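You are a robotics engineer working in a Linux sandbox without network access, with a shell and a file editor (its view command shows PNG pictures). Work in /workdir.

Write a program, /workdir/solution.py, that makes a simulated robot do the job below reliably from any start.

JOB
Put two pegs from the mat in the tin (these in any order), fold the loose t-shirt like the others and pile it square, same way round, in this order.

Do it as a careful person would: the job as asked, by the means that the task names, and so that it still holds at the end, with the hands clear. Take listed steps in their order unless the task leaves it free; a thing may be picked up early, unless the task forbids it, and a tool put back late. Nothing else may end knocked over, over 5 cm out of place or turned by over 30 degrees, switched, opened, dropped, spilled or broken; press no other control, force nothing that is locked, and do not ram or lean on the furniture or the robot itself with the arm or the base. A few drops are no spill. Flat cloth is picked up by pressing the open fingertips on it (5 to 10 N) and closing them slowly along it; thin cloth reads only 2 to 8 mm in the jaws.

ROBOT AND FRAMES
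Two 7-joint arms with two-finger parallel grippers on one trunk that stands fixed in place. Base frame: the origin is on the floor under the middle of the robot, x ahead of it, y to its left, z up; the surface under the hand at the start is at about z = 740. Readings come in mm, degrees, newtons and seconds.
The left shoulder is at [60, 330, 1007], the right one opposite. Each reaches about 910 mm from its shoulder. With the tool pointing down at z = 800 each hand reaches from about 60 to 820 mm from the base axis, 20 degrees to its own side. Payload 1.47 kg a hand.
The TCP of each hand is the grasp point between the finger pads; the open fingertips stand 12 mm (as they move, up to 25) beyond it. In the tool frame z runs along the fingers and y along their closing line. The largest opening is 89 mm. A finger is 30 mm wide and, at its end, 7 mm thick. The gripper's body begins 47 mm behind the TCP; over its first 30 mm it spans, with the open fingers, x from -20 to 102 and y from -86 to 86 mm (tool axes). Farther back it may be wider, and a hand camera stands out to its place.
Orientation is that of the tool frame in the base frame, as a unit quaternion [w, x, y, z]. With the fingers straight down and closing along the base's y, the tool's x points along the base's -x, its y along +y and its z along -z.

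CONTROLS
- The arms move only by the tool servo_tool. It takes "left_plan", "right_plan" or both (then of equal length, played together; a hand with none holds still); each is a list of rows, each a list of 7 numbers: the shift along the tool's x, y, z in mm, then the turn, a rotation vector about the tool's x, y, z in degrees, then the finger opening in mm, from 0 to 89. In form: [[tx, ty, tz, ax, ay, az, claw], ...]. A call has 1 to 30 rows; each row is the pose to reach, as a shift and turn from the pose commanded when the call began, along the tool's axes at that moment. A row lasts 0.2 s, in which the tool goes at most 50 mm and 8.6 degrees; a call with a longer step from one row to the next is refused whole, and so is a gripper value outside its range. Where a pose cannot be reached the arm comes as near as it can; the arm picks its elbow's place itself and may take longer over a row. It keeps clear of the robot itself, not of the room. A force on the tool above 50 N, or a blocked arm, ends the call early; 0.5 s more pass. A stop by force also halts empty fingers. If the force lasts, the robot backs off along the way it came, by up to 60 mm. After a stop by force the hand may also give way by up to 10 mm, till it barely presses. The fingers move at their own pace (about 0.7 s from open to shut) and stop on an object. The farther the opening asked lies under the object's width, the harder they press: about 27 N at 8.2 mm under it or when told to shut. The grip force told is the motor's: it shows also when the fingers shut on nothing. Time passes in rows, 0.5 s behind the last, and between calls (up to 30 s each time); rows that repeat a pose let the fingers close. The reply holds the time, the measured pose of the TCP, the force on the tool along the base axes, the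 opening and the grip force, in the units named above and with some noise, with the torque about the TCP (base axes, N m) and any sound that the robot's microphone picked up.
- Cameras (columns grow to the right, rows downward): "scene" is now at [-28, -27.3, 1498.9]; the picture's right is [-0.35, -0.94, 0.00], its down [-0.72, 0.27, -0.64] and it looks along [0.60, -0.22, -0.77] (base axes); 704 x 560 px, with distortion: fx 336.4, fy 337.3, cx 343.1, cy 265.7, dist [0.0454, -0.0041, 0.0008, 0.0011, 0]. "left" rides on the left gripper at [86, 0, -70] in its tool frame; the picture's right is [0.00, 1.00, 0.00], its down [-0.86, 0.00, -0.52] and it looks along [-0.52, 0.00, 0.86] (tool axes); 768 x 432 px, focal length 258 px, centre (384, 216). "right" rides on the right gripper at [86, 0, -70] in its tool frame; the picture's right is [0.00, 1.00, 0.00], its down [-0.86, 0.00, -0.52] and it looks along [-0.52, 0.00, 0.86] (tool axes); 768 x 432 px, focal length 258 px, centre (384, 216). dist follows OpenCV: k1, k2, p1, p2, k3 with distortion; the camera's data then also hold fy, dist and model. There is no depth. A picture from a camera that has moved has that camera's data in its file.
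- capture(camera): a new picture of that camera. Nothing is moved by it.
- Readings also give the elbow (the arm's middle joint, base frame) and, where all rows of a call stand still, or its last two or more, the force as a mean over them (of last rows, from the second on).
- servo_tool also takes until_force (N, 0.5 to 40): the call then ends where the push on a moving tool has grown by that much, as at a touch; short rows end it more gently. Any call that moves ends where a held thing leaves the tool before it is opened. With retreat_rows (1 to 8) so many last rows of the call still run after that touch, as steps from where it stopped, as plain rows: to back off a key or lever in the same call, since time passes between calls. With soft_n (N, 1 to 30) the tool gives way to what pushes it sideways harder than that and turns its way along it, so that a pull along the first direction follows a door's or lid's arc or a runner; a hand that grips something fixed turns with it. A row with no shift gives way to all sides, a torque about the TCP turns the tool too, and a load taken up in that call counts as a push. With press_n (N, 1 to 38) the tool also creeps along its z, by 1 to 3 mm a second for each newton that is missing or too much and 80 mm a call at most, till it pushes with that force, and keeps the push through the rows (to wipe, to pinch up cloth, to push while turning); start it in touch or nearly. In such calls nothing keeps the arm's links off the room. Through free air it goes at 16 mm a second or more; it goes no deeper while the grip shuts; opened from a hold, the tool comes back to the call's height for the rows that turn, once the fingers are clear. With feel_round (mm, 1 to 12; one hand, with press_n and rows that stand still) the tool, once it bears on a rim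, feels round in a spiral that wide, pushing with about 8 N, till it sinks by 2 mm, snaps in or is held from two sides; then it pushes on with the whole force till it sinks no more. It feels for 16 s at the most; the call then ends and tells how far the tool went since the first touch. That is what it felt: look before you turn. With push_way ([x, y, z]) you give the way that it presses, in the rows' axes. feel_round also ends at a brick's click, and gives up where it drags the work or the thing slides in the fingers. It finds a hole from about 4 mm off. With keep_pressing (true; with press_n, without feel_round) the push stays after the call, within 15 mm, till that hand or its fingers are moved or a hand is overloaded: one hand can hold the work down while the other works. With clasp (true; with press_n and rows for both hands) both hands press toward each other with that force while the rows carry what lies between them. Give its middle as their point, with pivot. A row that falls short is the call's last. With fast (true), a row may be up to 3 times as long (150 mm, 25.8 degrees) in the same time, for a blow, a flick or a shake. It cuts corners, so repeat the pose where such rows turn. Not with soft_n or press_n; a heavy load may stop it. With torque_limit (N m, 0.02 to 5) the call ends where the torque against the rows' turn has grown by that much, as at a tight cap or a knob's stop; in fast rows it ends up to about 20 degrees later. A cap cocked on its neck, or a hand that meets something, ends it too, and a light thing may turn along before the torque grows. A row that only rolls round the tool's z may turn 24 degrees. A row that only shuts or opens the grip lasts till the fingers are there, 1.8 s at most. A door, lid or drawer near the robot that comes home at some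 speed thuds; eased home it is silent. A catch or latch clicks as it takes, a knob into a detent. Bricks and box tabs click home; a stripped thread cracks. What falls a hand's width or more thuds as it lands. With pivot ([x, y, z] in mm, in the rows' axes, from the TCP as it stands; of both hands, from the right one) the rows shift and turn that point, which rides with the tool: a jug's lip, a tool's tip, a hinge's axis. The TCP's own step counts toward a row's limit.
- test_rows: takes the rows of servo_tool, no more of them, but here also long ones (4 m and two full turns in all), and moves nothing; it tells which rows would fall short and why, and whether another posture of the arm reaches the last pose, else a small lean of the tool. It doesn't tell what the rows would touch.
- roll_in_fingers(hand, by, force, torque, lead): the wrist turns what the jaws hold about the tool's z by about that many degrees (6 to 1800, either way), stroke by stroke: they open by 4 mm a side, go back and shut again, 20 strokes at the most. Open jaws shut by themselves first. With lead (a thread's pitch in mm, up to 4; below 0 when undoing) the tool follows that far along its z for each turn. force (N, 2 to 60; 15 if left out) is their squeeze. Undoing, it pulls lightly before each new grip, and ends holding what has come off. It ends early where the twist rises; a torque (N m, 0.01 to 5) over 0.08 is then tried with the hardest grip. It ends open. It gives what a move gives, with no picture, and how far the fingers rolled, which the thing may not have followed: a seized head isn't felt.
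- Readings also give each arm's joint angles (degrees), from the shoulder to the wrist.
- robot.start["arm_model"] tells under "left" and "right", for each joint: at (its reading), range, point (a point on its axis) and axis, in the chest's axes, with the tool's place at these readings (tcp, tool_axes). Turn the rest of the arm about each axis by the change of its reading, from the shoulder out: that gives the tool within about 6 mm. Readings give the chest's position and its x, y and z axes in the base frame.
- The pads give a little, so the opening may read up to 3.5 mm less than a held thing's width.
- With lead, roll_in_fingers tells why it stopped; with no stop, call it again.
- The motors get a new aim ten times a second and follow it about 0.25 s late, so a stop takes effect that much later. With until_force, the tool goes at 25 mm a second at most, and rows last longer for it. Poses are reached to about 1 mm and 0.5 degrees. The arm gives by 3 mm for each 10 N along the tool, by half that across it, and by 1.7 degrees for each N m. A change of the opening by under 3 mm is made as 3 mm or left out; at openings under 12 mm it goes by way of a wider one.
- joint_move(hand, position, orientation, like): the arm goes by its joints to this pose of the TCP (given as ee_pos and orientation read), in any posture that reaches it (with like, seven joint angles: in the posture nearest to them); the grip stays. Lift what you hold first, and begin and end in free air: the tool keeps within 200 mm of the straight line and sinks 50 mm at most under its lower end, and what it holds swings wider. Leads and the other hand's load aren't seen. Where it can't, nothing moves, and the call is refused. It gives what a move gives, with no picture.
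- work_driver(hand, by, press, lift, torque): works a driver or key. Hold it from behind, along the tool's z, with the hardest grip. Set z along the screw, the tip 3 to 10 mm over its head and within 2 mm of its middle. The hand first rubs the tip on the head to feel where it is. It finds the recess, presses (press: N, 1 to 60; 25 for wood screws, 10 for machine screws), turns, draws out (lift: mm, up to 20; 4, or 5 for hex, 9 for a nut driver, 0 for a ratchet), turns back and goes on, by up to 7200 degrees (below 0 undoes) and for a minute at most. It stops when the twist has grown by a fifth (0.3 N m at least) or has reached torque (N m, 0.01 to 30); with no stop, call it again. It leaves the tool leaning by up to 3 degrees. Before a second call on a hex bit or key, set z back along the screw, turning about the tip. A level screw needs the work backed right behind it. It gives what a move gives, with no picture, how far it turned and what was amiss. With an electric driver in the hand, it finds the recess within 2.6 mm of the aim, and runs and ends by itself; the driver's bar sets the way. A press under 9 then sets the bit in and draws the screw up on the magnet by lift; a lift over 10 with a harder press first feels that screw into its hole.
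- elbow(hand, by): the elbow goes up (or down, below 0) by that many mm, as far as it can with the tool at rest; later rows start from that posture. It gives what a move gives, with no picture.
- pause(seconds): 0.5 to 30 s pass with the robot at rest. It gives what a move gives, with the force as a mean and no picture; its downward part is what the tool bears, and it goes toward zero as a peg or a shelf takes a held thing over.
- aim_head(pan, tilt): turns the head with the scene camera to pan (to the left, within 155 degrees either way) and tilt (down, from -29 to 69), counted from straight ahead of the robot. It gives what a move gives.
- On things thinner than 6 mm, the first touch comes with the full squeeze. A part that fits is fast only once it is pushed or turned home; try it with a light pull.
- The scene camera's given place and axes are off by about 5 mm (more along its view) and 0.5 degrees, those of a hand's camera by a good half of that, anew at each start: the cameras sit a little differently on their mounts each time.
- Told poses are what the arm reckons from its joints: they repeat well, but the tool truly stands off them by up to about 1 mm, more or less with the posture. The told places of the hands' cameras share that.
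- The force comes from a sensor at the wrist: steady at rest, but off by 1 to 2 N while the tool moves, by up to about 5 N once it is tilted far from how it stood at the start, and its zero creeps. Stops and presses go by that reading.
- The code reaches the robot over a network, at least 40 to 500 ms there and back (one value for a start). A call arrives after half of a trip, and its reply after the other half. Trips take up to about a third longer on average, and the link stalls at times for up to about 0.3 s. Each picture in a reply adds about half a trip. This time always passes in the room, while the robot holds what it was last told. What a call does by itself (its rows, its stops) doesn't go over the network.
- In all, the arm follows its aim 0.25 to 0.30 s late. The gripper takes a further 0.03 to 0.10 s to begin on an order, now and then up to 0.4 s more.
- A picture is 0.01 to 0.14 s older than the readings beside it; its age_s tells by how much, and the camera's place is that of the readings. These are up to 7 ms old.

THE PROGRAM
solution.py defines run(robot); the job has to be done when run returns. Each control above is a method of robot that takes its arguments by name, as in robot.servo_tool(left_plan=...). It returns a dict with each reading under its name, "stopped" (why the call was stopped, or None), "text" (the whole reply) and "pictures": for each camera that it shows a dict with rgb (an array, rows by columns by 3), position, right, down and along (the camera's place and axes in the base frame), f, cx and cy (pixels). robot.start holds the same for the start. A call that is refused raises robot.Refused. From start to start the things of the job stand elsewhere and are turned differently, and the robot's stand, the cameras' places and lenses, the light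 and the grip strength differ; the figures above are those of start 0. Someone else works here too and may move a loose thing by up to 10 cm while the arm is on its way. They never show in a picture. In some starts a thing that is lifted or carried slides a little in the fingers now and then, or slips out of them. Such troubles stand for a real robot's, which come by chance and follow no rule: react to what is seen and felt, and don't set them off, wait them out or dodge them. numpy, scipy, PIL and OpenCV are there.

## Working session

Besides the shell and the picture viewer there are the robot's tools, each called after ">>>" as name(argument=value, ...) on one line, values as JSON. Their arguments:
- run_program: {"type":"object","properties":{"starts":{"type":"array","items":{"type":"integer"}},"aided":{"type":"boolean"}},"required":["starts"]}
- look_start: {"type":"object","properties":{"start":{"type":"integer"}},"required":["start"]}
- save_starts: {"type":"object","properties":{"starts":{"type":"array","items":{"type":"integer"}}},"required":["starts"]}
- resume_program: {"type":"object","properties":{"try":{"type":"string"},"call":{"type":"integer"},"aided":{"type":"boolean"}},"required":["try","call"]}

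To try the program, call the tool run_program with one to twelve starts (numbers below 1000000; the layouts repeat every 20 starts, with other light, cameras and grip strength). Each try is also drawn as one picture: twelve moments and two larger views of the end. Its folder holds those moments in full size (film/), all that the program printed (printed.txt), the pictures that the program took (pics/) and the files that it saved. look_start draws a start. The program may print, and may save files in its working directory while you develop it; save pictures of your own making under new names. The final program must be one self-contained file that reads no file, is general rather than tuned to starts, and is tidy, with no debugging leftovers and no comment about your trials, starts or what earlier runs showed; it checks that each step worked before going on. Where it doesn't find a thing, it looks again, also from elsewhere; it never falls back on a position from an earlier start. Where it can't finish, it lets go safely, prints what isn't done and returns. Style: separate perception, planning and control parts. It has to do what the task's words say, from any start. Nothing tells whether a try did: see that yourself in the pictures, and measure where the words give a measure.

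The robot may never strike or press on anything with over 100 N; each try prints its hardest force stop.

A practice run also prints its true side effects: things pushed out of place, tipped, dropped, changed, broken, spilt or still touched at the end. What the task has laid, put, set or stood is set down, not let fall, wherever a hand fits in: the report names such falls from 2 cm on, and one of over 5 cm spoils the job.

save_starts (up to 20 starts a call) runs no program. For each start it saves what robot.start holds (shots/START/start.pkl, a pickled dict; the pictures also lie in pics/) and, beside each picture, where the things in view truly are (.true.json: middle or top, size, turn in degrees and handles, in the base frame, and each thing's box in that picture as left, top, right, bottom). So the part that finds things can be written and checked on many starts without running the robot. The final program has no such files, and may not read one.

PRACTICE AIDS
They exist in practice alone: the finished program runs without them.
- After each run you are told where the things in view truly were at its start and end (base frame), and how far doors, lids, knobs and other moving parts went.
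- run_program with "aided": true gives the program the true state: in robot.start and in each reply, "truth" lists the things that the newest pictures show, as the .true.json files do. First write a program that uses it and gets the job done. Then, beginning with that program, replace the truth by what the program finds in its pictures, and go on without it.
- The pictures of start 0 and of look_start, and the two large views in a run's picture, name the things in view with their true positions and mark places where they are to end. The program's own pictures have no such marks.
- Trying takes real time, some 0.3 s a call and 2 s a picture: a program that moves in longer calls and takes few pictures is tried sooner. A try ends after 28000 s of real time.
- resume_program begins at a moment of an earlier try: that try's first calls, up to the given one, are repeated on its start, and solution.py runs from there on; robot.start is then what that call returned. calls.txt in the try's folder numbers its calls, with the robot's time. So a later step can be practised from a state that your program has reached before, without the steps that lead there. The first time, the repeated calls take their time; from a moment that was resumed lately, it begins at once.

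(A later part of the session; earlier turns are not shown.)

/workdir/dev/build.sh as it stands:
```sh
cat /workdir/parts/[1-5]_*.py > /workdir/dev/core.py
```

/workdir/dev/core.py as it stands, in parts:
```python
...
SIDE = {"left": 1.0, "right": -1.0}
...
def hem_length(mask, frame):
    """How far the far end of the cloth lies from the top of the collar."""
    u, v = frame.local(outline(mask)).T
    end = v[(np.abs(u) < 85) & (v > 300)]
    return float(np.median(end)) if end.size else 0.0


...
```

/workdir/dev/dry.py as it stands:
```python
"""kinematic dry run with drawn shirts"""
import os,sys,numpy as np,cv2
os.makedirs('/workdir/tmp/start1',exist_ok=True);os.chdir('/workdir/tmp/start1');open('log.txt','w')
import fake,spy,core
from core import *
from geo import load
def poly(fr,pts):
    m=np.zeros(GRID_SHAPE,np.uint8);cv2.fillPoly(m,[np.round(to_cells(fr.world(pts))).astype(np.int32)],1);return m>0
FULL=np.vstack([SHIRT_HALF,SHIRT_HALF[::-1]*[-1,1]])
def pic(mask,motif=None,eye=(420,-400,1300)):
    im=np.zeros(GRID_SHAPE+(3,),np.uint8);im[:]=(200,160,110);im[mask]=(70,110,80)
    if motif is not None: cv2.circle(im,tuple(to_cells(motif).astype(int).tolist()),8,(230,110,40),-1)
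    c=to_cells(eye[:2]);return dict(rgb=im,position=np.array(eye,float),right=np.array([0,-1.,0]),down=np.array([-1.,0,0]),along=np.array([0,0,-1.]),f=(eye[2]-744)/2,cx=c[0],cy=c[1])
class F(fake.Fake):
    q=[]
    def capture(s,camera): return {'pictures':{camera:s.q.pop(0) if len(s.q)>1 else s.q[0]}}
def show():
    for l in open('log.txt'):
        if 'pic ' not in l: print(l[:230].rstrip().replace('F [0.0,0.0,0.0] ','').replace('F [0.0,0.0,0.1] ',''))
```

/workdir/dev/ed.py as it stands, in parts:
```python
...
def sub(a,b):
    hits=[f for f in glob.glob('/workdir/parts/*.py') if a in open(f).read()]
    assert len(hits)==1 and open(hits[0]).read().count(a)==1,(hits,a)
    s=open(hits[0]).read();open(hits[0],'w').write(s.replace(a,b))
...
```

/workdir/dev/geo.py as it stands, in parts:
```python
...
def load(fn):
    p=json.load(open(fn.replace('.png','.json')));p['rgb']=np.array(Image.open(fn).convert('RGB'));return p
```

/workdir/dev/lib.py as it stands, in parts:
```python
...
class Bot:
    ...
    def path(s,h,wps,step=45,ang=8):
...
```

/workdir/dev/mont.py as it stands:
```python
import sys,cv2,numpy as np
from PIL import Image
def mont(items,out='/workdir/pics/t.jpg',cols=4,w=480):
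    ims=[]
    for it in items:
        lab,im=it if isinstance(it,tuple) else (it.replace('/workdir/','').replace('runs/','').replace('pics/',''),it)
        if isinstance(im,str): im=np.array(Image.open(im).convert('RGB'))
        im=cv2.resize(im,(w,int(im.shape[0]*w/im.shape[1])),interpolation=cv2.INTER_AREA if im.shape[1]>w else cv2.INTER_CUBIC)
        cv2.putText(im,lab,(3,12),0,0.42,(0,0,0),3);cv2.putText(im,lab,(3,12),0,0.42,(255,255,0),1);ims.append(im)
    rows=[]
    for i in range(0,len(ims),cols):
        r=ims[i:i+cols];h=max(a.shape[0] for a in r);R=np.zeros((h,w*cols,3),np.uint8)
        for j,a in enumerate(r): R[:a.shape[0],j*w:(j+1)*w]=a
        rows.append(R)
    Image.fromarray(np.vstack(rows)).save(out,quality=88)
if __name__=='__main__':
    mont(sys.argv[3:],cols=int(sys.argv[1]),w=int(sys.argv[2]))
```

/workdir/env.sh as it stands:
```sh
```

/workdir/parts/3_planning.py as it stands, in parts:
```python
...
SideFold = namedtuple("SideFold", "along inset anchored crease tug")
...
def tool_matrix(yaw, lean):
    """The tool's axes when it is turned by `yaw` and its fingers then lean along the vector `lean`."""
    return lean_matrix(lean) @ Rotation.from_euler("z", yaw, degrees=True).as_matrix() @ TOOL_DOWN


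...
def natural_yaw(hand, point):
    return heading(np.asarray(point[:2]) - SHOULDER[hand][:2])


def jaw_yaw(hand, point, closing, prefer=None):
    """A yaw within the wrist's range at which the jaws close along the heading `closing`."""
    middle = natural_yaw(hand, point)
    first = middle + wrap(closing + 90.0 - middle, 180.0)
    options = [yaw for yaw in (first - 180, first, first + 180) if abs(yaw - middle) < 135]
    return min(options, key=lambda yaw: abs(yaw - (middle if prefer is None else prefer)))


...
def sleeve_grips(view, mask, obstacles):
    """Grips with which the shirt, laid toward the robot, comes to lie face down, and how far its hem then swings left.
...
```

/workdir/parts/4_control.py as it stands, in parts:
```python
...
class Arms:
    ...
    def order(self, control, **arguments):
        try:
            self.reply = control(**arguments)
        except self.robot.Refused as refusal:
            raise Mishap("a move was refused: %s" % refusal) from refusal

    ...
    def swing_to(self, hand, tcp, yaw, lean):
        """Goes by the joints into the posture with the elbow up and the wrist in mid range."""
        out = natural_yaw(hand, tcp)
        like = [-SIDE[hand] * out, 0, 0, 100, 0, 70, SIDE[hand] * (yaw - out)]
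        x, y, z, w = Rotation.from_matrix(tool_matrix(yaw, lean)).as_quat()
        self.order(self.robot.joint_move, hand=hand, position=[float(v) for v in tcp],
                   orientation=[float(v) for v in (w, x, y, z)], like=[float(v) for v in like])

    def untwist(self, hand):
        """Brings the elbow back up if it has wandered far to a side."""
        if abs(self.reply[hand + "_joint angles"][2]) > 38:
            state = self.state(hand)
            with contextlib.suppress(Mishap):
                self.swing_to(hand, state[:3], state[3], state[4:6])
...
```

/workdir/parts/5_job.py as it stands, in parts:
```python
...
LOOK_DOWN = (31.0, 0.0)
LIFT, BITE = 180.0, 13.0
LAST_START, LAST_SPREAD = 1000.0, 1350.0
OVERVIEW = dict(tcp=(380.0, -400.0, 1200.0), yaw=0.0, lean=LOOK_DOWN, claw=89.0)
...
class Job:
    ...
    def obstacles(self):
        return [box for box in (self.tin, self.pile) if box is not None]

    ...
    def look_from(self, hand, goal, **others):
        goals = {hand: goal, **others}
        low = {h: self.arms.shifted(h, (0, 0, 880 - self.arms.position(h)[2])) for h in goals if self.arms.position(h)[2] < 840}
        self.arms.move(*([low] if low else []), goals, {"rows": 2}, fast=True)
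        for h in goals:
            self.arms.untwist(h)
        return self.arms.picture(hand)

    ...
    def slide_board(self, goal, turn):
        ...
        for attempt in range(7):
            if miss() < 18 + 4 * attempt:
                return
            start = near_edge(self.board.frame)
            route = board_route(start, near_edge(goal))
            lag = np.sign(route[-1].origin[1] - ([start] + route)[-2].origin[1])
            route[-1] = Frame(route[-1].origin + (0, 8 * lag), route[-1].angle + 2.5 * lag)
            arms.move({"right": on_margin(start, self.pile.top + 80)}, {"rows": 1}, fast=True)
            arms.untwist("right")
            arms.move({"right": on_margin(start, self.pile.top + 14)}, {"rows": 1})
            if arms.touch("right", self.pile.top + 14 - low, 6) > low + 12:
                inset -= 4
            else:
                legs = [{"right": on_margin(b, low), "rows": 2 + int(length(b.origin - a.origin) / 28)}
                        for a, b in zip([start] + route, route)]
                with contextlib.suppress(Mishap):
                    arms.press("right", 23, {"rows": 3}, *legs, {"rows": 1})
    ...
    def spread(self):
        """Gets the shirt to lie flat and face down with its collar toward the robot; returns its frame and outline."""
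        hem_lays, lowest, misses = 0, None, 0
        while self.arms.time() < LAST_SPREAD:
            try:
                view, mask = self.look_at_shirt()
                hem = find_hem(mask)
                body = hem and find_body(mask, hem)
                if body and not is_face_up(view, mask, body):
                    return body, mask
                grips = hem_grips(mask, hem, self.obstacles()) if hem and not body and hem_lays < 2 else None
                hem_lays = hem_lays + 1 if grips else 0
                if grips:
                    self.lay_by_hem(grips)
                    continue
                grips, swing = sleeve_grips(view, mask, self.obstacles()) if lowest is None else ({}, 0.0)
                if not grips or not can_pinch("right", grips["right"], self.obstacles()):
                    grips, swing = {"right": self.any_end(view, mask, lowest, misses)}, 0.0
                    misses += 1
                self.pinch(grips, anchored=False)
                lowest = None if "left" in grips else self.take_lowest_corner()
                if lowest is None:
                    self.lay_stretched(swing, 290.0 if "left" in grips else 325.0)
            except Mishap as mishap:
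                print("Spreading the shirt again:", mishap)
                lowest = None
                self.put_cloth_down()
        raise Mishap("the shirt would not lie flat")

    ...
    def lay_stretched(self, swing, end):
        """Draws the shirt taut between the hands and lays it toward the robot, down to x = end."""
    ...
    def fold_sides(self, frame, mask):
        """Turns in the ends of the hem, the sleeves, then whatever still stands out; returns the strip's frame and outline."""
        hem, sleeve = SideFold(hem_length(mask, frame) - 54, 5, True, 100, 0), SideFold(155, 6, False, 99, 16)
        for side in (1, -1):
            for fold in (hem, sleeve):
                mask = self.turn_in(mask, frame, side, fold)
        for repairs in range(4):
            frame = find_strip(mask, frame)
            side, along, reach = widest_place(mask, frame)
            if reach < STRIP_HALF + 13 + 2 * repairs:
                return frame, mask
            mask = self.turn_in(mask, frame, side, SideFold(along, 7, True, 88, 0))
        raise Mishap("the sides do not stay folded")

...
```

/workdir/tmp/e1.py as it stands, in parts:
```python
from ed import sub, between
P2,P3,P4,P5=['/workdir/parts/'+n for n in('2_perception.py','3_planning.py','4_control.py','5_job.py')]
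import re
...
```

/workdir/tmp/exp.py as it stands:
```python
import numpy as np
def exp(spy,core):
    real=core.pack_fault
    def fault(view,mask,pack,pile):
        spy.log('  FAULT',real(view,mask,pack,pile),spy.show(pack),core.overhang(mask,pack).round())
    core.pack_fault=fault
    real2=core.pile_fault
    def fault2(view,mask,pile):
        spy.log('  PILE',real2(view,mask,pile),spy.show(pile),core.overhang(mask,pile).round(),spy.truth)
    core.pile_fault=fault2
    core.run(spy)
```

View /workdir/pics/t.jpg

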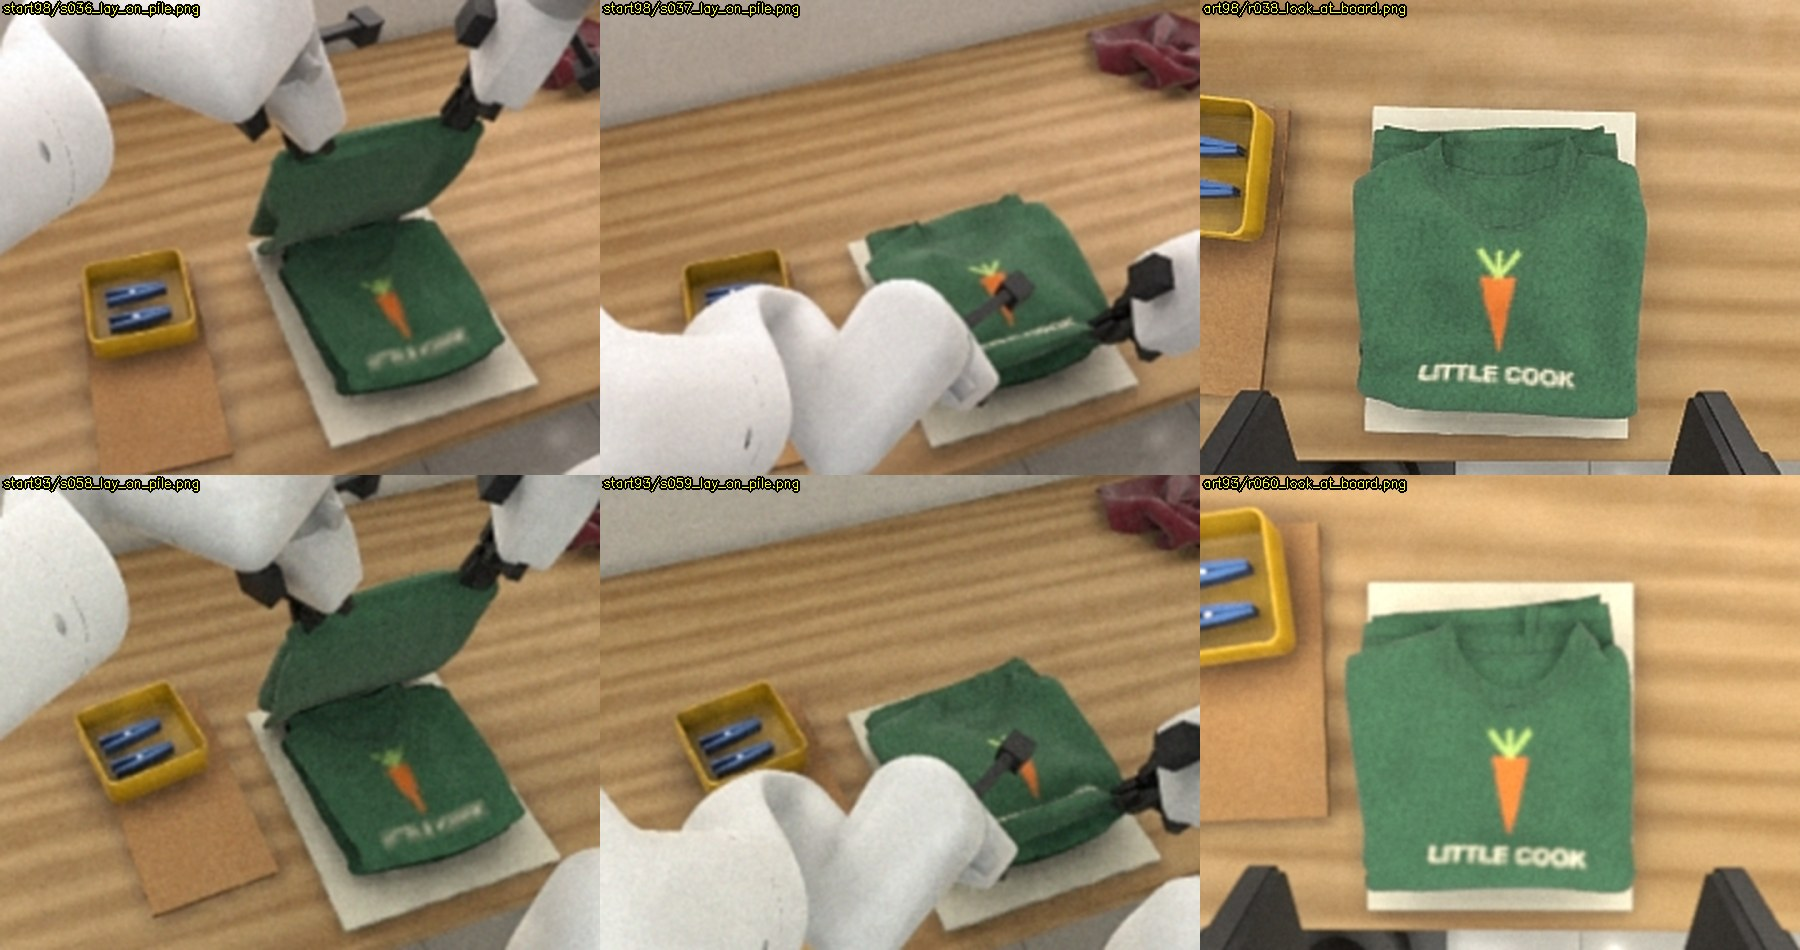

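```bash
cd /workdir; . ./env.sh; cp -r parts tmp/parts_v8; cat dev/ed.py; cat > tmp/e.py <<'E'
import sys; sys.path.insert(0,'/workdir/dev')
from ed import sub, between
P='/workdir/parts/'
sub('3_planning.py','''def jaw_yaw(''','''def upright_posture(hand, point, yaw):
    """Joint angles, roughly, at which the elbow is up and the wrist in mid range."""
    out = natural_yaw(hand, point)
    return np.array([-SIDE[hand] * out, 0, 0, 100, 0, 70, SIDE[hand] * (yaw - out)])


def jaw_yaw(''')
sub('4_control.py','''        """Goes by the joints into the posture with the elbow up and the wrist in mid range."""
        out = natural_yaw(hand, tcp)
        like = [-SIDE[hand] * out, 0, 0, 100, 0, 70, SIDE[hand] * (yaw - out)]
        x, y, z, w = Rotation.from_matrix(tool_matrix(yaw, lean)).as_quat()
        self.order(self.robot.joint_move, hand=hand, position=[float(v) for v in tcp],
                   orientation=[float(v) for v in (w, x, y, z)], like=[float(v) for v in like])

    def untwist(self, hand):
        """Brings the elbow back up if it has wandered far to a side."""
        if abs(self.reply[hand + "_joint angles"][2]) > 38:
            state = self.state(hand)
''','''        """Goes to a pose by the joints, into the upright posture."""
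        x, y, z, w = Rotation.from_matrix(tool_matrix(yaw, lean)).as_quat()
        self.order(self.robot.joint_move, hand=hand, position=[float(v) for v in tcp],
                   orientation=[float(v) for v in (w, x, y, z)], like=upright_posture(hand, tcp, yaw).tolist())

    def untwist(self, hand, limit):
        """Brings the elbow back up if the shoulder's joints have wandered by more than the limit."""
        state = self.state(hand)
        drift = self.reply[hand + "_joint angles"] - upright_posture(hand, state[:3], state[3])
        if np.abs(drift[[0, 2]]).max() > limit:
''')
sub('5_job.py','''            self.arms.untwist(h)
''','''            self.arms.untwist(h, 18)
''')
sub('5_job.py','''arms.untwist("right")''','''arms.untwist("right", 45)''')
sub('5_job.py','''        hem_lays, lowest, misses = 0, None, 0''','''        hem_lays, lowest, misses, failures = 0, None, 0, 0''')
sub('5_job.py','''                grips, swing = sleeve_grips(view, mask, self.obstacles()) if lowest is None else ({}, 0.0)
''','''                grips, swing = sleeve_grips(view, mask, self.obstacles()) if lowest is None and failures < 2 else ({}, 0.0)
''')
sub('5_job.py','''                    self.lay_stretched(swing, 290.0 if "left" in grips else 325.0)
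            except Mishap as mishap:
                print("Spreading the shirt again:", mishap)
                lowest = None
''','''                    self.lay_stretched(swing, 290.0 if "left" in grips else 325.0)
                failures = 0
            except Mishap as mishap:
                print("Spreading the shirt again:", mishap)
                lowest, failures = None, failures + 1
''')
sub('5_job.py','''SideFold(hem_length(mask, frame) - 54, 5, True, 100, 0), SideFold(155, 6, False, 99, 16)''','''SideFold(hem_length(mask, frame) - 54, 5, True, HEM_CREASE, 0), SideFold(155, 6, False, SLEEVE_CREASE, 16)''')
sub('5_job.py','''LIFT, BITE = 180.0, 13.0
''','''HEM_CREASE, SLEEVE_CREASE = 97.0, 88.0
LIFT, BITE = 180.0, 13.0
''')
E
python3 tmp/e.py; sh dev/build.sh; grep -h "slide_board" runs/024_start9[38]/log.txt | grep fast | cut -c1-200; grep -h -A1 "slide_board.*fast" runs/024_start9[38]/log.txt | grep joint | cut -c1-200
```

```text
import glob
def sub(a,b):
    hits=[f for f in glob.glob('/workdir/parts/*.py') if a in open(f).read()]
    assert len(hits)==1 and open(hits[0]).read().count(a)==1,(hits,a)
    s=open(hits[0]).read();open(hits[0],'w').write(s.replace(a,b))
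def between(a,b,new):
    hits=[f for f in glob.glob('/workdir/parts/*.py') if a in open(f).read()]
    assert len(hits)==1 and open(hits[0]).read().count(a)==1,(hits,a)
    s=open(hits[0]).read();i=s.index(a);j=s.index(b,i+len(a)) if b else len(s);open(hits[0],'w').write(s[:i]+new+s[j:])
[2872|386.7|c197] pile_up.slide_board 3 fast r [421,-809,878] gap 88.8 F [-0.1,0.9,0.2] q [-55,29,2,92,0,58,-51]; 
[2895|400.1|c202] slide_board.look_at_board 4 fast l [400,90,1000] gap 88.8 F [-0.4,0.4,-0.7] q [33,-12,3,124,0,68,-10]; r [398,-347,1117] gap 88.8 F [0.1,0.9,0.2] q [-25,-53,13,144,20,60,-20]; 
[3081|425.9|c217] return_board.slide_board 10 fast r [313,-395,880] gap 88.4 F [-0.2,0.9,0.5] q [-64,-54,49,162,42,66,131]; 
[3127|443.6|c224] slide_board.look_at_board 11 fast l [400,90,1000] gap 88.8 F [-0.2,0.2,-0.7] q [76,-14,-37,123,-9,69,-2]; r [505,-764,1117] gap 88.4 F [0.0,1.0,0.2] q [-111,42,88,85,-27,64,-29]; 
[3136|449.4|c227] return_board.slide_board 10 fast r [433,-814,880] gap 88.4 F [-0.3,1.0,0.6] q [-36,33,-21,88,13,61,112]; 
[3178|463.1|c233] slide_board.look_at_board 11 fast l [400,90,1000] gap 88.8 F [-0.5,0.0,-0.9] q [76,-14,-37,123,-9,69,-2]; r [504,-763,1116] gap 88.4 F [0.2,1.0,0.0] q [-54,12,2,86,27,64,-60]; 
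[1836|227.6|c120] pile_up.slide_board 3 fast r [320,-788,879] gap 88.7 F [0.1,-0.4,0.1] q [-29,19,-35,112,15,53,-69]; 
[1866|241.2|c126] slide_board.look_at_board 4 fast l [400,90,1000] gap 88.7 F [0.4,0.4,-0.5] q [25,-12,9,124,2,68,-12]; r [396,-325,1116] gap 88.7 F [0.0,-0.5,-0.7] q [4,-53,-2,145,-3,56,3]; 
[2128|268.8|c141] return_board.slide_board 10 fast r [316,-378,879] gap 88.4 F [0.0,-0.1,0.2] q [-37,-42,28,164,22,55,154]; 
[2176|283.7|c147] slide_board.look_at_board 11 fast l [400,90,1000] gap 88.7 F [0.4,0.1,-0.2] q [69,-13,-31,124,-7,68,-4]; r [403,-747,1117] gap 88.4 F [-0.4,-0.3,-0.5] q [-77,-1,16,102,30,67,-70]; 
[2180|286.8|c149] return_board.slide_board 9 fast r [334,-789,878] gap 88.4 F [0.3,-0.4,0.5] q [-64,17,5,110,-1,52,112]; 
[2215|299.9|c155] slide_board.look_at_board 11 fast l [400,90,1000] gap 88.7 F [0.3,0.2,-0.5] q [69,-13,-31,124,-7,68,-4]; r [403,-746,1117] gap 88.4 F [-0.2,-0.3,-0.6] q [-68,-2,7,102,30,66,-70]; 
[3082|426.9|c218] joint r [313,-395,880] gap 88.4 F [-0.4,0.6,0.6] q [-62,-53,48,162,41,66,132]; 
[3132|446.2|c225] joint r [505,-764,1117] gap 88.4 F [0.2,1.3,-0.1] q [-60,13,9,86,25,64,-59]; Traceback (most recent call last):
  File "/workdir/tmp/e.py", line 4, in <module>
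    sub('3_planning.py','''def jaw_yaw(''','''def upright_posture(hand, point, yaw):
    ~~~^^^^^^^^^^^^^^^^^^^^^^^^^^^^^^^^^^^^^^^^^^^^^^^^^^^^^^^^^^^^^^^^^^^^^^^^^^^^^
        """Joint angles, roughly, at which the elbow is up and the wrist in mid range."""
        ^^^^^^^^^^^^^^^^^^^^^^^^^^^^^^^^^^^^^^^^^^^^^^^^^^^^^^^^^^^^^^^^^^^^^^^^^^^^^^^^^
    ...<3 lines>...
    
    
    def jaw_yaw(''')
    ^^^^^^^^^^^^^^^^
TypeError: sub() takes 2 positional arguments but 3 were given
```

```bash
cd /workdir; . ./env.sh; sed -i "s/sub('[0-9]_[a-z]*.py',/sub(/" tmp/e.py; python3 tmp/e.py; sh dev/build.sh; cat tmp/d2.py | head -40; cat >> tmp/exp.py <<'E'
_exp=exp
def exp(spy,core):
    v={102:(97,88,180),109:(97,88,165),105:(94,82,180),110:(94,82,165)}.get(spy.id)
    if v: core.HEM_CREASE,core.SLEEVE_CREASE,core.LIFT=v
    _exp(spy,core)
E
cd tmp; python3 d2.py 290 -345 -20 2>&1 | tail -5; cd ..; python3 - <<'E'
import json
for n in range(20):
    try: t=json.load(open(f'/workdir/shots/{n}/pics/000_scene.true.json'))['things']
    except Exception as e: print(n,e); continue
    d={x['name']:x for x in t}
    print(n,[ (k[:6],[int(v) for v in (x.get('middle') or x.get('centre') or x.get('top') or [0,0])[:2]]) for k,x in d.items() if k in('tin','green t-shirt','cream linen board')])
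E
```

```text
from dry import *
import sys
def exp(sp,core):
    r=sp.r;job=core.Job(sp);job.get_ready();job.pile=Pile(Frame((561,-826),0),210,234,789);job.tin=Box(Frame((570,-30),0),122,122)
    job.board=Box(Frame((567,-823),ANG),250,310)
    fl=Frame((X,Y),1)
    a=FULL.copy();a[:,0]=np.minimum(a[:,0],107);b=a.copy();b[:,0]=np.maximum(b[:,0],-107)
    pack=lambda x,y:pic(poly(Frame((x,y),0),[(-107,0),(107,0),(107,244),(-107,244)]))
    core.pack_fault=lambda *a:None;job.square_up=lambda:None;r.q=[pic(poly(fl,FULL)),pic(poly(fl,FULL)),pic(poly(fl,a)),pic(poly(fl,a)),pic(poly(fl,b)),pack(440,Y),pack(650,-303)]
    def lab(near):
        job.look_from("right", from_above(near.origin + (-30,0), 480), left=PARKED)
        old,new,pile=job.board.frame,near,job.pile.frame
        job.pile=job.pile._replace(frame=Frame(new.world(old.local(pile.origin)),0));job.board=job.board._replace(frame=near)
    job.look_at_board=lab
    flat=job.spread();job.fold_in_half(*job.fold_sides(*flat));job.pile_up()
X,Y,ANG=map(float,sys.argv[1:4])
spy.main(F(1),exp,scene=False);show()
[2|135.3|c91] slide_board.touch 11 until_force r [316,-375,763] gap 89.0 q [-16,-12,7,172,5,19,166];
[2|140.8|c92] slide_board.press 24 press_n r [410,-827,763] gap 89.0 q [-52,41,-4,94,4,44,145];
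[2|142.1|c93] return_board.slide_board 3 r [402,-824,863] gap 89.0 q [-53,30,-3,93,3,56,145];
[2|145.2|c94] return_board.slide_board 12 fast l [400,90,1000] gap 89.0 q [37,-11,-1,124,0,68,-10]; r [499,-823,1116] gap 89.0 q [-66,23,13,71,21,68,-60];
[2|145.2|c95] END
0 [('tin', [620, -28]), ('green ', [524, -365])]
1 [('tin', [546, -48]), ('green ', [524, -365])]
2 [('tin', [626, -103]), ('green ', [524, -365])]
3 [('tin', [592, -11]), ('green ', [524, -365])]
4 [('tin', [537, -11]), ('green ', [506, -385])]
5 [('tin', [558, 15]), ('green ', [524, -365])]
6 [('tin', [606, -51]), ('green ', [506, -385])]
7 [('tin', [601, 32]), ('green ', [506, -385])]
8 [('tin', [600, 28]), ('green ', [506, -385])]
9 [('tin', [586, -92]), ('green ', [506, -385]), ('cream ', [493, -765])]
10 [('tin', [574, -6]), ('green ', [524, -365])]
11 [('tin', [554, -77]), ('green ', [524, -365]), ('cream ', [512, -792])]
12 [('tin', [549, -13]), ('green ', [524, -365])]
13 [('tin', [591, -110]), ('green ', [506, -385]), ('cream ', [571, -765])]
14 [('tin', [626, 14]), ('green ', [506, -385])]
15 [('tin', [559, -20]), ('green ', [506, -385])]
16 [('tin', [612, -23]), ('green ', [524, -365])]
17 [('tin', [623, -52]), ('green ', [524, -365])]
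18 [('tin', [560, -63]), ('green ', [506, -385]), ('cream ', [469, -751])]
19 [('tin', [578, -26]), ('green ', [524, -365])]
```

>>> run_program(starts=[102,109,105,110], aided=true)

```text
start 102: the program ran to its end; ended at 396 s after 221 calls; force stops 0; side effects: te board is still touched; picture: runs/025_start102/film.png
truly, at the start (base frame, mm): peg middle [456.0, -111.0, 756.0], turned -98.0 degrees; tin top [626.0, -103.0, 752.0], turned -87.0 degrees; peg middle [516.0, -109.0, 756.0], turned -73.0 degrees; green t-shirt middle [524.0, -365.0, 775.0], its own corners (two of the hem, then the upper outer ends) [[444.0, -360.0, 742.0], [519.0, -342.0, 741.0], [541.0, -463.0, 741.0], [463.0, -292.0, 743.0]], the middle of its top edge [615.0, -418.0, 741.0], 17% lying open; mat middle [556.0, -107.0, 744.0], turned -87.0 degrees; tin middle [626.0, -103.0, 768.0], turned -87.0 degrees
truly, at the end (base frame, mm): peg middle [643.0, -92.0, 760.0], turned -87.0 degrees; tin top [627.0, -95.0, 752.0], turned -89.0 degrees; peg middle [605.0, -93.0, 760.0], turned -89.0 degrees; green t-shirt middle [504.0, -785.0, 801.0], its own corners (two of the hem, then the upper outer ends) [[595.0, -693.0, 813.0], [641.0, -809.0, 810.0], [482.0, -751.0, 803.0], [482.0, -774.0, 794.0]], the middle of its top edge [601.0, -751.0, 799.0], 29% lying open; folded green t-shirt middle [523.0, -794.0, 779.0], turned -68.0 degrees; cream linen board middle [527.0, -789.0, 744.0], turned -69.0 degrees; folded green t-shirt middle [531.0, -783.0, 758.0], turned -71.0 degrees; mat middle [558.0, -101.0, 744.0], turned -90.0 degrees; tin middle [627.0, -95.0, 768.0], turned -89.0 degrees; napkin middle [824.0, -815.0, 759.0], its own corners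 [[815.0, -798.0, 741.0], [761.0, -888.0, 747.0], [861.0, -955.0, 743.0], [903.0, -736.0, 741.0]], 35% lying open
         ~~~~~~~^^^^^^^^^^^^^
  File "/workdir/dev/spy.py", line 26, in servo_tool
    if time.time()-s.t0>s.limit: raise TimeoutError
                                 ^^^^^^^^^^^^^^^^^^
TimeoutError

start 109: the program ran to its end; ended at 362 s after 180 calls; force stops 0; side effects: none; picture: runs/025_start109/film.png
truly, at the start (base frame, mm): peg middle [482.0, -57.0, 756.0], turned -95.0 degrees; tin top [586.0, -92.0, 752.0], turned -109.0 degrees; peg middle [425.0, -37.0, 756.0], turned -120.0 degrees; green t-shirt middle [506.0, -385.0, 775.0], its own corners (two of the hem, then the upper outer ends) [[587.0, -389.0, 742.0], [511.0, -408.0, 741.0], [490.0, -287.0, 741.0], [567.0, -458.0, 743.0]], the middle of its top edge [415.0, -332.0, 741.0], 17% lying open; mat middle [520.0, -69.0, 744.0], turned -109.0 degrees; tin middle [586.0, -92.0, 768.0], turned -109.0 degrees; folded green t-shirt middle [488.0, -767.0, 779.0], turned -95.0 degrees; folded green t-shirt middle [497.0, -768.0, 758.0], turned -97.0 degrees; cream linen board middle [493.0, -765.0, 744.0], turned -96.0 degrees
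truly, at the end (base frame, mm): peg middle [607.0, -90.0, 760.0], turned -110.0 degrees; tin top [586.0, -92.0, 752.0], turned -109.0 degrees; peg middle [570.0, -78.0, 760.0], turned -110.0 degrees; green t-shirt middle [487.0, -768.0, 801.0], its own corners (two of the hem, then the upper outer ends) [[606.0, -722.0, 799.0], [598.0, -803.0, 800.0], [466.0, -796.0, 794.0], [527.0, -768.0, 798.0]], the middle of its top edge [595.0, -778.0, 796.0], 29% lying open; mat middle [520.0, -69.0, 744.0], turned -109.0 degrees; tin middle [586.0, -92.0, 768.0], turned -109.0 degrees; folded green t-shirt middle [492.0, -774.0, 779.0], turned -93.0 degrees; folded green t-shirt middle [501.0, -774.0, 758.0], turned -96.0 degrees; cream linen board middle [497.0, -771.0, 744.0], turned -94.0 degrees

start 105: the program ran to its end; ended at 381 s after 192 calls; force stops 0; side effects: te tee is still touched; picture: runs/025_start105/film.png
truly, at the start (base frame, mm): peg middle [389.0, 30.0, 756.0], turned -106.0 degrees; tin top [558.0, 15.0, 752.0], turned -95.0 degrees; peg middle [449.0, 25.0, 756.0], turned -81.0 degrees; green t-shirt middle [524.0, -365.0, 775.0], its own corners (two of the hem, then the upper outer ends) [[444.0, -360.0, 742.0], [519.0, -342.0, 741.0], [541.0, -463.0, 741.0], [463.0, -292.0, 743.0]], the middle of its top edge [615.0, -418.0, 741.0], 17% lying open; mat middle [489.0, 21.0, 744.0], turned -95.0 degrees; tin middle [558.0, 15.0, 768.0], turned -95.0 degrees
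truly, at the end (base frame, mm): peg middle [582.0, 22.0, 760.0], turned -96.0 degrees; tin top [558.0, 15.0, 752.0], turned -95.0 degrees; peg middle [544.0, 23.0, 760.0], turned -96.0 degrees; green t-shirt middle [477.0, -374.0, 1072.0], its own corners (two of the hem, then the upper outer ends) [[511.0, -221.0, 1043.0], [516.0, -157.0, 1117.0], [500.0, -355.0, 814.0], [447.0, -491.0, 1193.0]], the middle of its top edge [531.0, -490.0, 1031.0], 18% lying open
         ~~~~~~~^^^^^^^^^^^^^
  File "/workdir/dev/spy.py", line 26, in servo_tool
    if time.time()-s.t0>s.limit: raise TimeoutError
                                 ^^^^^^^^^^^^^^^^^^
TimeoutError

start 110: the program ran to its end; ended at 397 s after 186 calls; force stops 0; side effects: none; picture: runs/025_start110/film.png
truly, at the start (base frame, mm): peg middle [464.0, -16.0, 756.0], turned -71.0 degrees; tin top [574.0, -6.0, 752.0], turned -85.0 degrees; peg middle [405.0, -21.0, 756.0], turned -96.0 degrees; green t-shirt middle [524.0, -365.0, 775.0], its own corners (two of the hem, then the upper outer ends) [[443.0, -360.0, 742.0], [519.0, -342.0, 741.0], [541.0, -463.0, 741.0], [463.0, -292.0, 743.0]], the middle of its top edge [615.0, -418.0, 741.0], 17% lying open; mat middle [504.0, -12.0, 744.0], turned -85.0 degrees; tin middle [574.0, -6.0, 768.0], turned -85.0 degrees; folded green t-shirt middle [485.0, -769.0, 779.0], turned -76.0 degrees; folded green t-shirt middle [495.0, -756.0, 758.0], turned -78.0 degrees
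truly, at the end (base frame, mm): peg middle [593.0, -4.0, 760.0], turned -84.0 degrees; tin top [574.0, -7.0, 752.0], turned -85.0 degrees; peg middle [555.0, -8.0, 760.0], turned -85.0 degrees; green t-shirt middle [481.0, -752.0, 800.0], its own corners (two of the hem, then the upper outer ends) [[576.0, -672.0, 797.0], [593.0, -748.0, 798.0], [478.0, -702.0, 795.0], [521.0, -747.0, 799.0]], the middle of its top edge [579.0, -703.0, 800.0], 29% lying open; mat middle [505.0, -13.0, 744.0], turned -85.0 degrees; tin middle [574.0, -7.0, 768.0], turned -85.0 degrees; folded green t-shirt middle [482.0, -761.0, 779.0], turned -70.0 degrees; folded green t-shirt middle [490.0, -749.0, 758.0], turned -73.0 degrees; cream linen board middle [487.0, -756.0, 744.0], turned -71.0 degrees
```

```bash
cd /workdir; . ./env.sh; for s in 102 109 105 110; do echo == $s; grep "PRINT\|FAULT\|PILE\|END\|widest" runs/025_start$s/log.txt | cut -c1-200; done; python3 dev/strip.py 025 102,105 '^r.*(spread)' 6 300 20
```

```text
== 102
[556|90.6|c54] PRINT Spreading the shirt again: something slipped out of the fingers
[2578|277.7|c159]   = widest_place (-1.0,237.8,108.5)
[2872|313.8|c178]   FAULT None (F(561,-352,-3.8),211.7,240.2) [4. 5. 4. 2.]
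[2992|326.4|c185]   FAULT None (F(766,-350,-3.7),211.1,240.6) [4. 5. 6. 1.]
[3101|337.5|c192]   FAULT None (F(767,-350,-4.1),210.8,240.3) [4. 5. 7. 1.]
[3154|361.3|c205]   FAULT None (F(767,-350,-3.9),210.2,239.4) [4. 5. 5. 2.]
[3653|395.6|c221] END
== 109
[1522|207.5|c103]   = widest_place (1.0,323.9,106.8)
[1640|224.5|c112] PRINT Taking the shoulders again: the left hand caught no cloth
[1928|256.0|c127]   FAULT None (F(589,-355,0.0),214.3,226.5) [4. 2. 6. 2.]
[2058|269.6|c134]   FAULT None (F(751,-340,-1.5),213.4,228.5) [4. 2. 6. 1.]
[2128|294.9|c148]   FAULT None (F(750,-340,-1.5),214.0,228.7) [4. 1. 5. 2.]
[2642|358.9|c178]   PILE None (F(493,-769,-4.7),203.3,224.7,785.0) [16. 18.  7.  5.] {'name': 'green t-shirt', 'centre': [487.0, -768.0, 801.0], 'corners': [[376.0, -870.0, 799.0], [603.0, -877.0, 796
[2649|361.7|c180] PRINT Done.
[2649|361.7|c180] END
== 105
[1540|205.7|c104]   = widest_place (1.0,274.8,98.0)
[1591|212.0|c107] PRINT Taking the shoulders again: the left hand caught no cloth
[1718|227.6|c116] PRINT The shirt has to be done again: something slipped out of the fingers
[2770|311.3|c155] PRINT Spreading the shirt again: something slipped out of the fingers
[3601|380.8|c192] END
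== 110
[1931|247.1|c116]   = widest_place (-1.0,206.0,106.1)
[1980|253.8|c119] PRINT Taking the shoulders again: the left hand caught no cloth
[2108|272.5|c125] PRINT Taking the shoulders again: the left hand caught no cloth
[2434|304.6|c141]   FAULT None (F(609,-351,0.0),210.2,222.4) [4. 6. 6. 2.]
[2607|317.9|c148]   FAULT None (F(756,-326,-1.5),208.7,224.9) [5. 4. 8. 2.]
[2671|342.6|c161]   FAULT None (F(757,-325,0.0),210.2,222.4) [4. 6. 6. 2.]
[3047|393.6|c184]   PILE None (F(485,-757,18.7),204.7,226.3,785.0) [23. 22.  8.  2.] {'name': 'green t-shirt', 'centre': [481.0, -752.0, 800.0], 'corners': [[342.0, -694.0, 795.0], [424.0, -890.0, 797
[3053|396.6|c186] PRINT Done.
[3053|396.6|c186] END
```

View /workdir/pics/t.jpg

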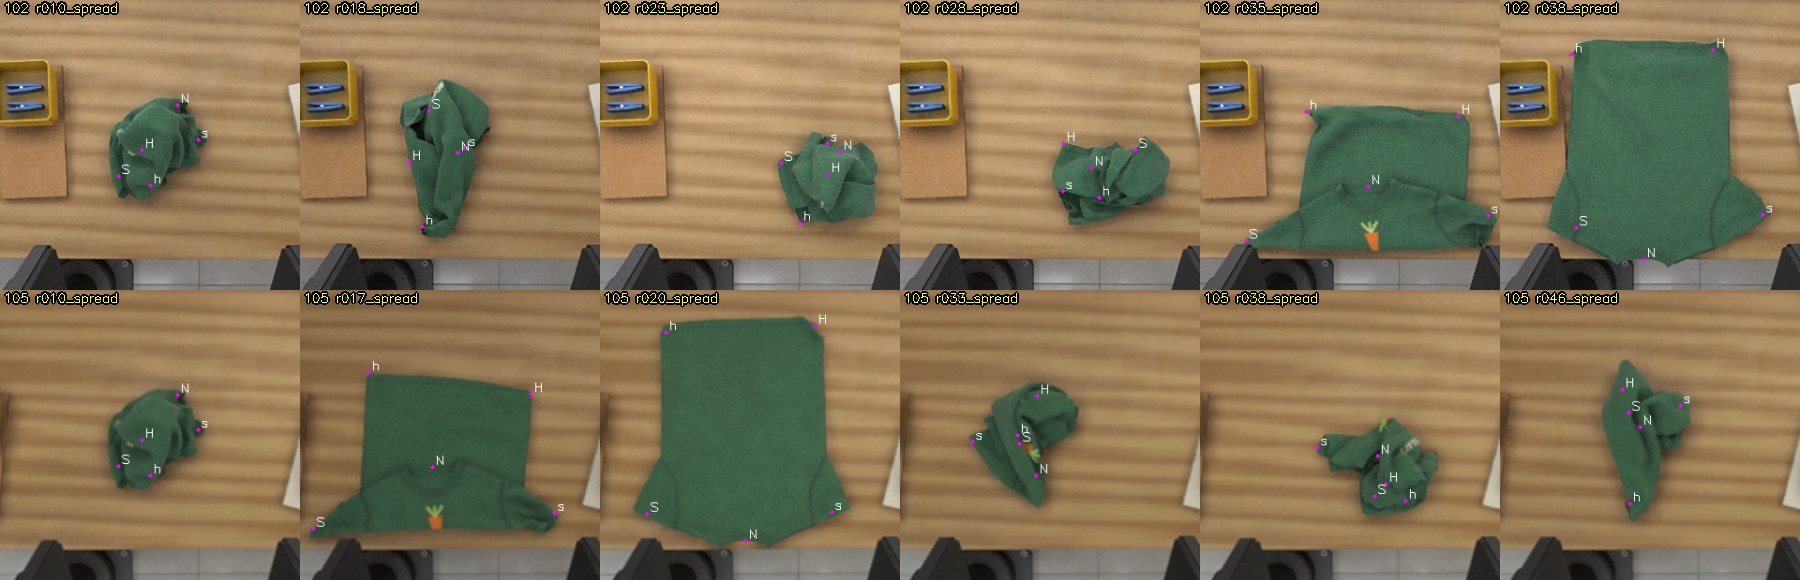

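```bash
cd /workdir; . ./env.sh; c() { sed 's/ q \[[^]]*\]//g' | cut -c1-330; }; echo 102; grep -n "" runs/025_start102/log.txt | sed -n '56,76p' | c; echo 105;  awk '/widest_place/{f=1} f{print; n++} n>24{exit}' runs/025_start105/log.txt | c; echo; grep -B8 "c155\] PRINT" runs/025_start105/log.txt | c
```

```text
102
56:[129|59.2|c39]   = find_flank (F(401,-78,-46.7),17.7)
57:[129|59.2|c39]   = sleeve_grips ({},0.0)
58:[132|61.6|c40] pinch.pinch 6 fast r [542,-471,842] gap 25.4 F [0.7,0.2,-0.2]; 
59:[158|62.9|c41] pinch.pinch 3 r [542,-468,772] gap 25.4 F [0.3,0.1,0.1]; 
60:[265|70.2|c42] pinch.press 7 press_n r [542,-469,767] gap 5.1 F [0.9,0.6,7.8]; 
61:[331|73.7|c43] spread.take_lowest_corner 13 r [420,-248,1308] gap 4.7 F [-0.4,0.1,-0.6]; 
62:[375|76.9|c45] spread.take_lowest_corner 11 l [430,-160,961] gap 88.9 F [0.0,0.1,0.0]; r [470,-539,1004] gap 4.7 F [0.0,-0.1,-0.1]; 
63:[382|76.9|c47]   pic l013_take_lowest_corner [[478, -210, 742], [465, -386, 751], [474, -542, 959], [447, -266, 746], [447, -380, 798]] 0.22 987.0
64:[404|79.4|c48] pinch.pinch 5 fast l [486,-210,840] gap 33.9 F [-0.2,0.0,0.1]; 
65:[418|80.9|c49] pinch.pinch 3 l [485,-210,771] gap 33.9 F [-0.1,0.2,0.2]; 
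66:[453|83.8|c50] pinch.press 7 press_n l [487,-212,768] gap 4.7 F [-0.3,0.7,7.3]; 
67:[453|83.8|c50]   = lay_line -391.3
68:[495|86.7|c51] spread.lay_stretched 10 l [472,-183,1207] gap 4.7 F [-0.1,0.3,-0.4]; r [480,-593,1215] gap 4.7 F [-0.2,0.7,-0.2]; 
69:[551|90.6|c53] spread.lay_stretched 16 until_force l [474,-119,1212] gap 4.7 F [-0.1,0.2,-0.3]; r [478,-656,1214] gap 0.0 F [-0.2,0.1,-0.7]; stopped in row 14 (left hand): the force on the tool changed by as much as was asked; the 
70:[556|90.6|c54] PRINT Spreading the shirt again: something slipped out of the fingers
71:[586|92.4|c55] put_cloth_down.withdraw 2 r [478,-656,1214] gap 40.2 F [-0.1,0.1,-0.3]; 
72:[607|94.2|c56] put_cloth_down.withdraw 5 fast r [462,-621,1096] gap 88.9 F [-0.5,0.3,-0.1]; 
73:[642|96.2|c57] spread.put_cloth_down 6 l [547,-303,1242] gap 4.3 F [-0.3,0.1,-1.3]; 
74:[691|99.5|c59] spread.put_cloth_down 11 l [380,-319,804] gap 4.3 F [0.3,0.1,-0.7]; 
75:[713|101.5|c61] put_cloth_down.withdraw 3 l [380,-319,900] gap 40.6 F [0.0,0.1,-0.4]; 
76:[720|103.9|c62] put_cloth_down.withdraw 3 fast l [402,89,1000] gap 88.9 F [0.1,0.1,0.1]; 
105
[1540|205.7|c104]   = widest_place (1.0,274.8,98.0)
[1540|205.7|c104]   = shoulder_grips {left:([314.6, -272.1],[0.9, -0.4],26.0,[-5.0, -10.9]),right:([314.5, -415.8],[0.9, 0.4],26.0,[-5.3, 10.8])}
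[1546|208.4|c105] pinch.pinch 6 fast l [311,-276,845] gap 26.0 F [-0.2,-0.3,0.0]; r [312,-412,844] gap 26.0 F [0.4,-0.2,-0.6]; 
[1563|209.8|c106] pinch.pinch 3 l [314,-274,775] gap 26.0 F [0.0,-0.9,-0.2]; r [314,-413,774] gap 26.0 F [0.4,-1.1,-0.5]; 
[1591|212.0|c107] pinch.press 7 press_n l [325,-282,770] gap 0.0 F [-1.4,0.9,6.4]; 
[1591|212.0|c107] PRINT Taking the shoulders again: the left hand caught no cloth
[1617|214.7|c108] take_shoulders.let_go 3 l [329,-271,838] gap 27.9 F [-0.3,-0.2,-0.3]; r [319,-422,848] gap 29.3 F [0.2,-0.3,-0.7]; 
[1621|217.1|c109] take_shoulders.look_at_shirt 8 fast l [402,89,1001] gap 88.9 F [-0.3,-0.4,-0.6]; r [380,-400,1201] gap 88.4 F [-0.1,-0.7,-0.2]; 
[1623|217.1|c110]   pic r029_take_shoulders [[764, -320, 756], [770, -357, 759], [395, -342, 766], [384, -360, 752], [306, -354, 742]] 0.48 771.0
[1623|217.1|c110]   = find_strip F(294,-346,1.2)
[1623|217.1|c110]   = shoulder_grips {left:([321.1, -278.1],[0.9, -0.4],26.0,[-4.9, -11.0]),right:([319.0, -415.5],[0.9, 0.4],26.0,[-5.3, 10.7])}
[1629|219.9|c111] pinch.pinch 6 fast l [318,-281,844] gap 25.5 F [0.0,-0.7,0.0]; r [317,-412,844] gap 26.4 F [0.4,-0.3,-0.9]; 
[1637|221.3|c112] pinch.pinch 3 l [321,-282,773] gap 25.5 F [-0.3,-0.5,0.0]; r [318,-413,774] gap 26.4 F [0.4,-0.6,-0.7]; 
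[1662|223.5|c113] pinch.press 7 press_n l [332,-288,770] gap 1.1 F [-2.1,0.7,7.6]; 
[1691|225.8|c114] pinch.press 7 press_n r [331,-408,771] gap 3.3 F [-1.1,-1.8,6.4]; 
[1691|225.8|c114]   = left_reach 660.0
[1713|227.6|c115] fold_and_pile.fold_in_half 5 l [251,-284,780] gap 0.9 F [-0.2,0.2,-0.5]; r [247,-413,782] gap 2.9 F [0.4,-0.3,-1.5]; 
[1718|227.6|c116] PRINT The shirt has to be done again: something slipped out of the fingers
[1736|230.1|c117] put_cloth_down.withdraw 4 l [250,-284,899] gap 39.6 F [-0.3,-0.3,-0.3]; 
[1756|232.4|c118] put_cloth_down.withdraw 6 fast l [400,90,999] gap 88.9 F [-0.3,-0.3,-0.6]; 
[1800|236.0|c119] fold_and_pile.put_cloth_down 14 r [555,-319,1256] gap 3.3 F [-0.4,-0.2,-1.2]; 
[1851|239.7|c121] fold_and_pile.put_cloth_down 12 r [381,-319,805] gap 3.3 F [0.2,-0.8,-1.0]; 
[1893|242.1|c123] put_cloth_down.withdraw 3 r [380,-319,900] gap 40.0 F [0.2,-0.6,-0.5]; 
[1900|243.8|c124] put_cloth_down.withdraw 4 fast r [463,-621,1096] gap 88.4 F [-0.4,-0.9,-0.5]; 
[1902|245.5|c125] spread.look_at_shirt 4 fast l [400,90,1000] gap 88.9 F [-0.1,-0.5,-0.1]; r [380,-399,1200] gap 88.4 F [-0.2,-0.5,-0.5]; 

[2525|295.7|c146] spread.take_lowest_corner 11 l [431,-159,960] gap 88.9 F [-1.0,0.1,0.0]; r [470,-542,1007] gap 4.4 F [-0.3,-0.4,-0.5]; 
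[2549|295.7|c148]   pic l041_take_lowest_corner [[430, -268, 742], [535, -329, 748], [472, -527, 978], [350, -320, 750], [483, -498, 816]] 0.25 992.0
[2579|299.0|c149] pinch.pinch 3 fast l [427,-272,842] gap 34.1 F [-0.5,0.0,-0.1]; 
[2594|300.4|c150] pinch.pinch 3 l [428,-270,771] gap 34.1 F [-0.5,-0.5,0.3]; 
[2645|303.3|c151] pinch.press 7 press_n l [430,-273,770] gap 6.4 F [-1.2,-1.1,6.5]; 
[2645|303.3|c151]   = lay_line -340.0
[2724|307.1|c152] spread.lay_stretched 11 l [476,-155,1208] gap 5.3 F [-0.8,0.2,-0.7]; r [480,-521,1215] gap 4.4 F [0.1,-0.1,-1.1]; 
[2765|311.3|c154] spread.lay_stretched 16 until_force l [475,-91,1211] gap 5.3 F [-0.5,0.7,0.0]; r [480,-584,1214] gap 0.0 F [0.1,-0.7,-0.5]; stopped in row 11 (left hand): the force on the tool changed by as much as was asked; the 
[2770|311.3|c155] PRINT Spreading the shirt again: something slipped out of the fingers
```

```bash
cd /workdir; . ./env.sh; ls runs/025_start105 runs/025_start109 runs/025_start110 runs/025_start102 | grep "^r.*\(turn_in\|shoulders\).*png\|:"| tr '\n' ' '; python3 tmp/v2.py 4 450 '025:102:r046' '025:105:r028|take_sh' '025:109:take_sh' '025:110:take_sh' '024:93:r049|r050'
```

```text
runs/025_start102: r040_turn_in.png r042_turn_in.png r044_turn_in.png r046_turn_in.png r047_take_shoulders.png runs/025_start105: r022_turn_in.png r024_turn_in.png r026_turn_in.png r028_turn_in.png r029_take_shoulders.png runs/025_start109: r022_turn_in.png r024_turn_in.png r026_turn_in.png r028_turn_in.png r029_take_shoulders.png r030_take_shoulders.png runs/025_start110: r026_turn_in.png r028_turn_in.png r030_turn_in.png r032_turn_in.png r033_take_shoulders.png r034_take_shoulders.png 
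```

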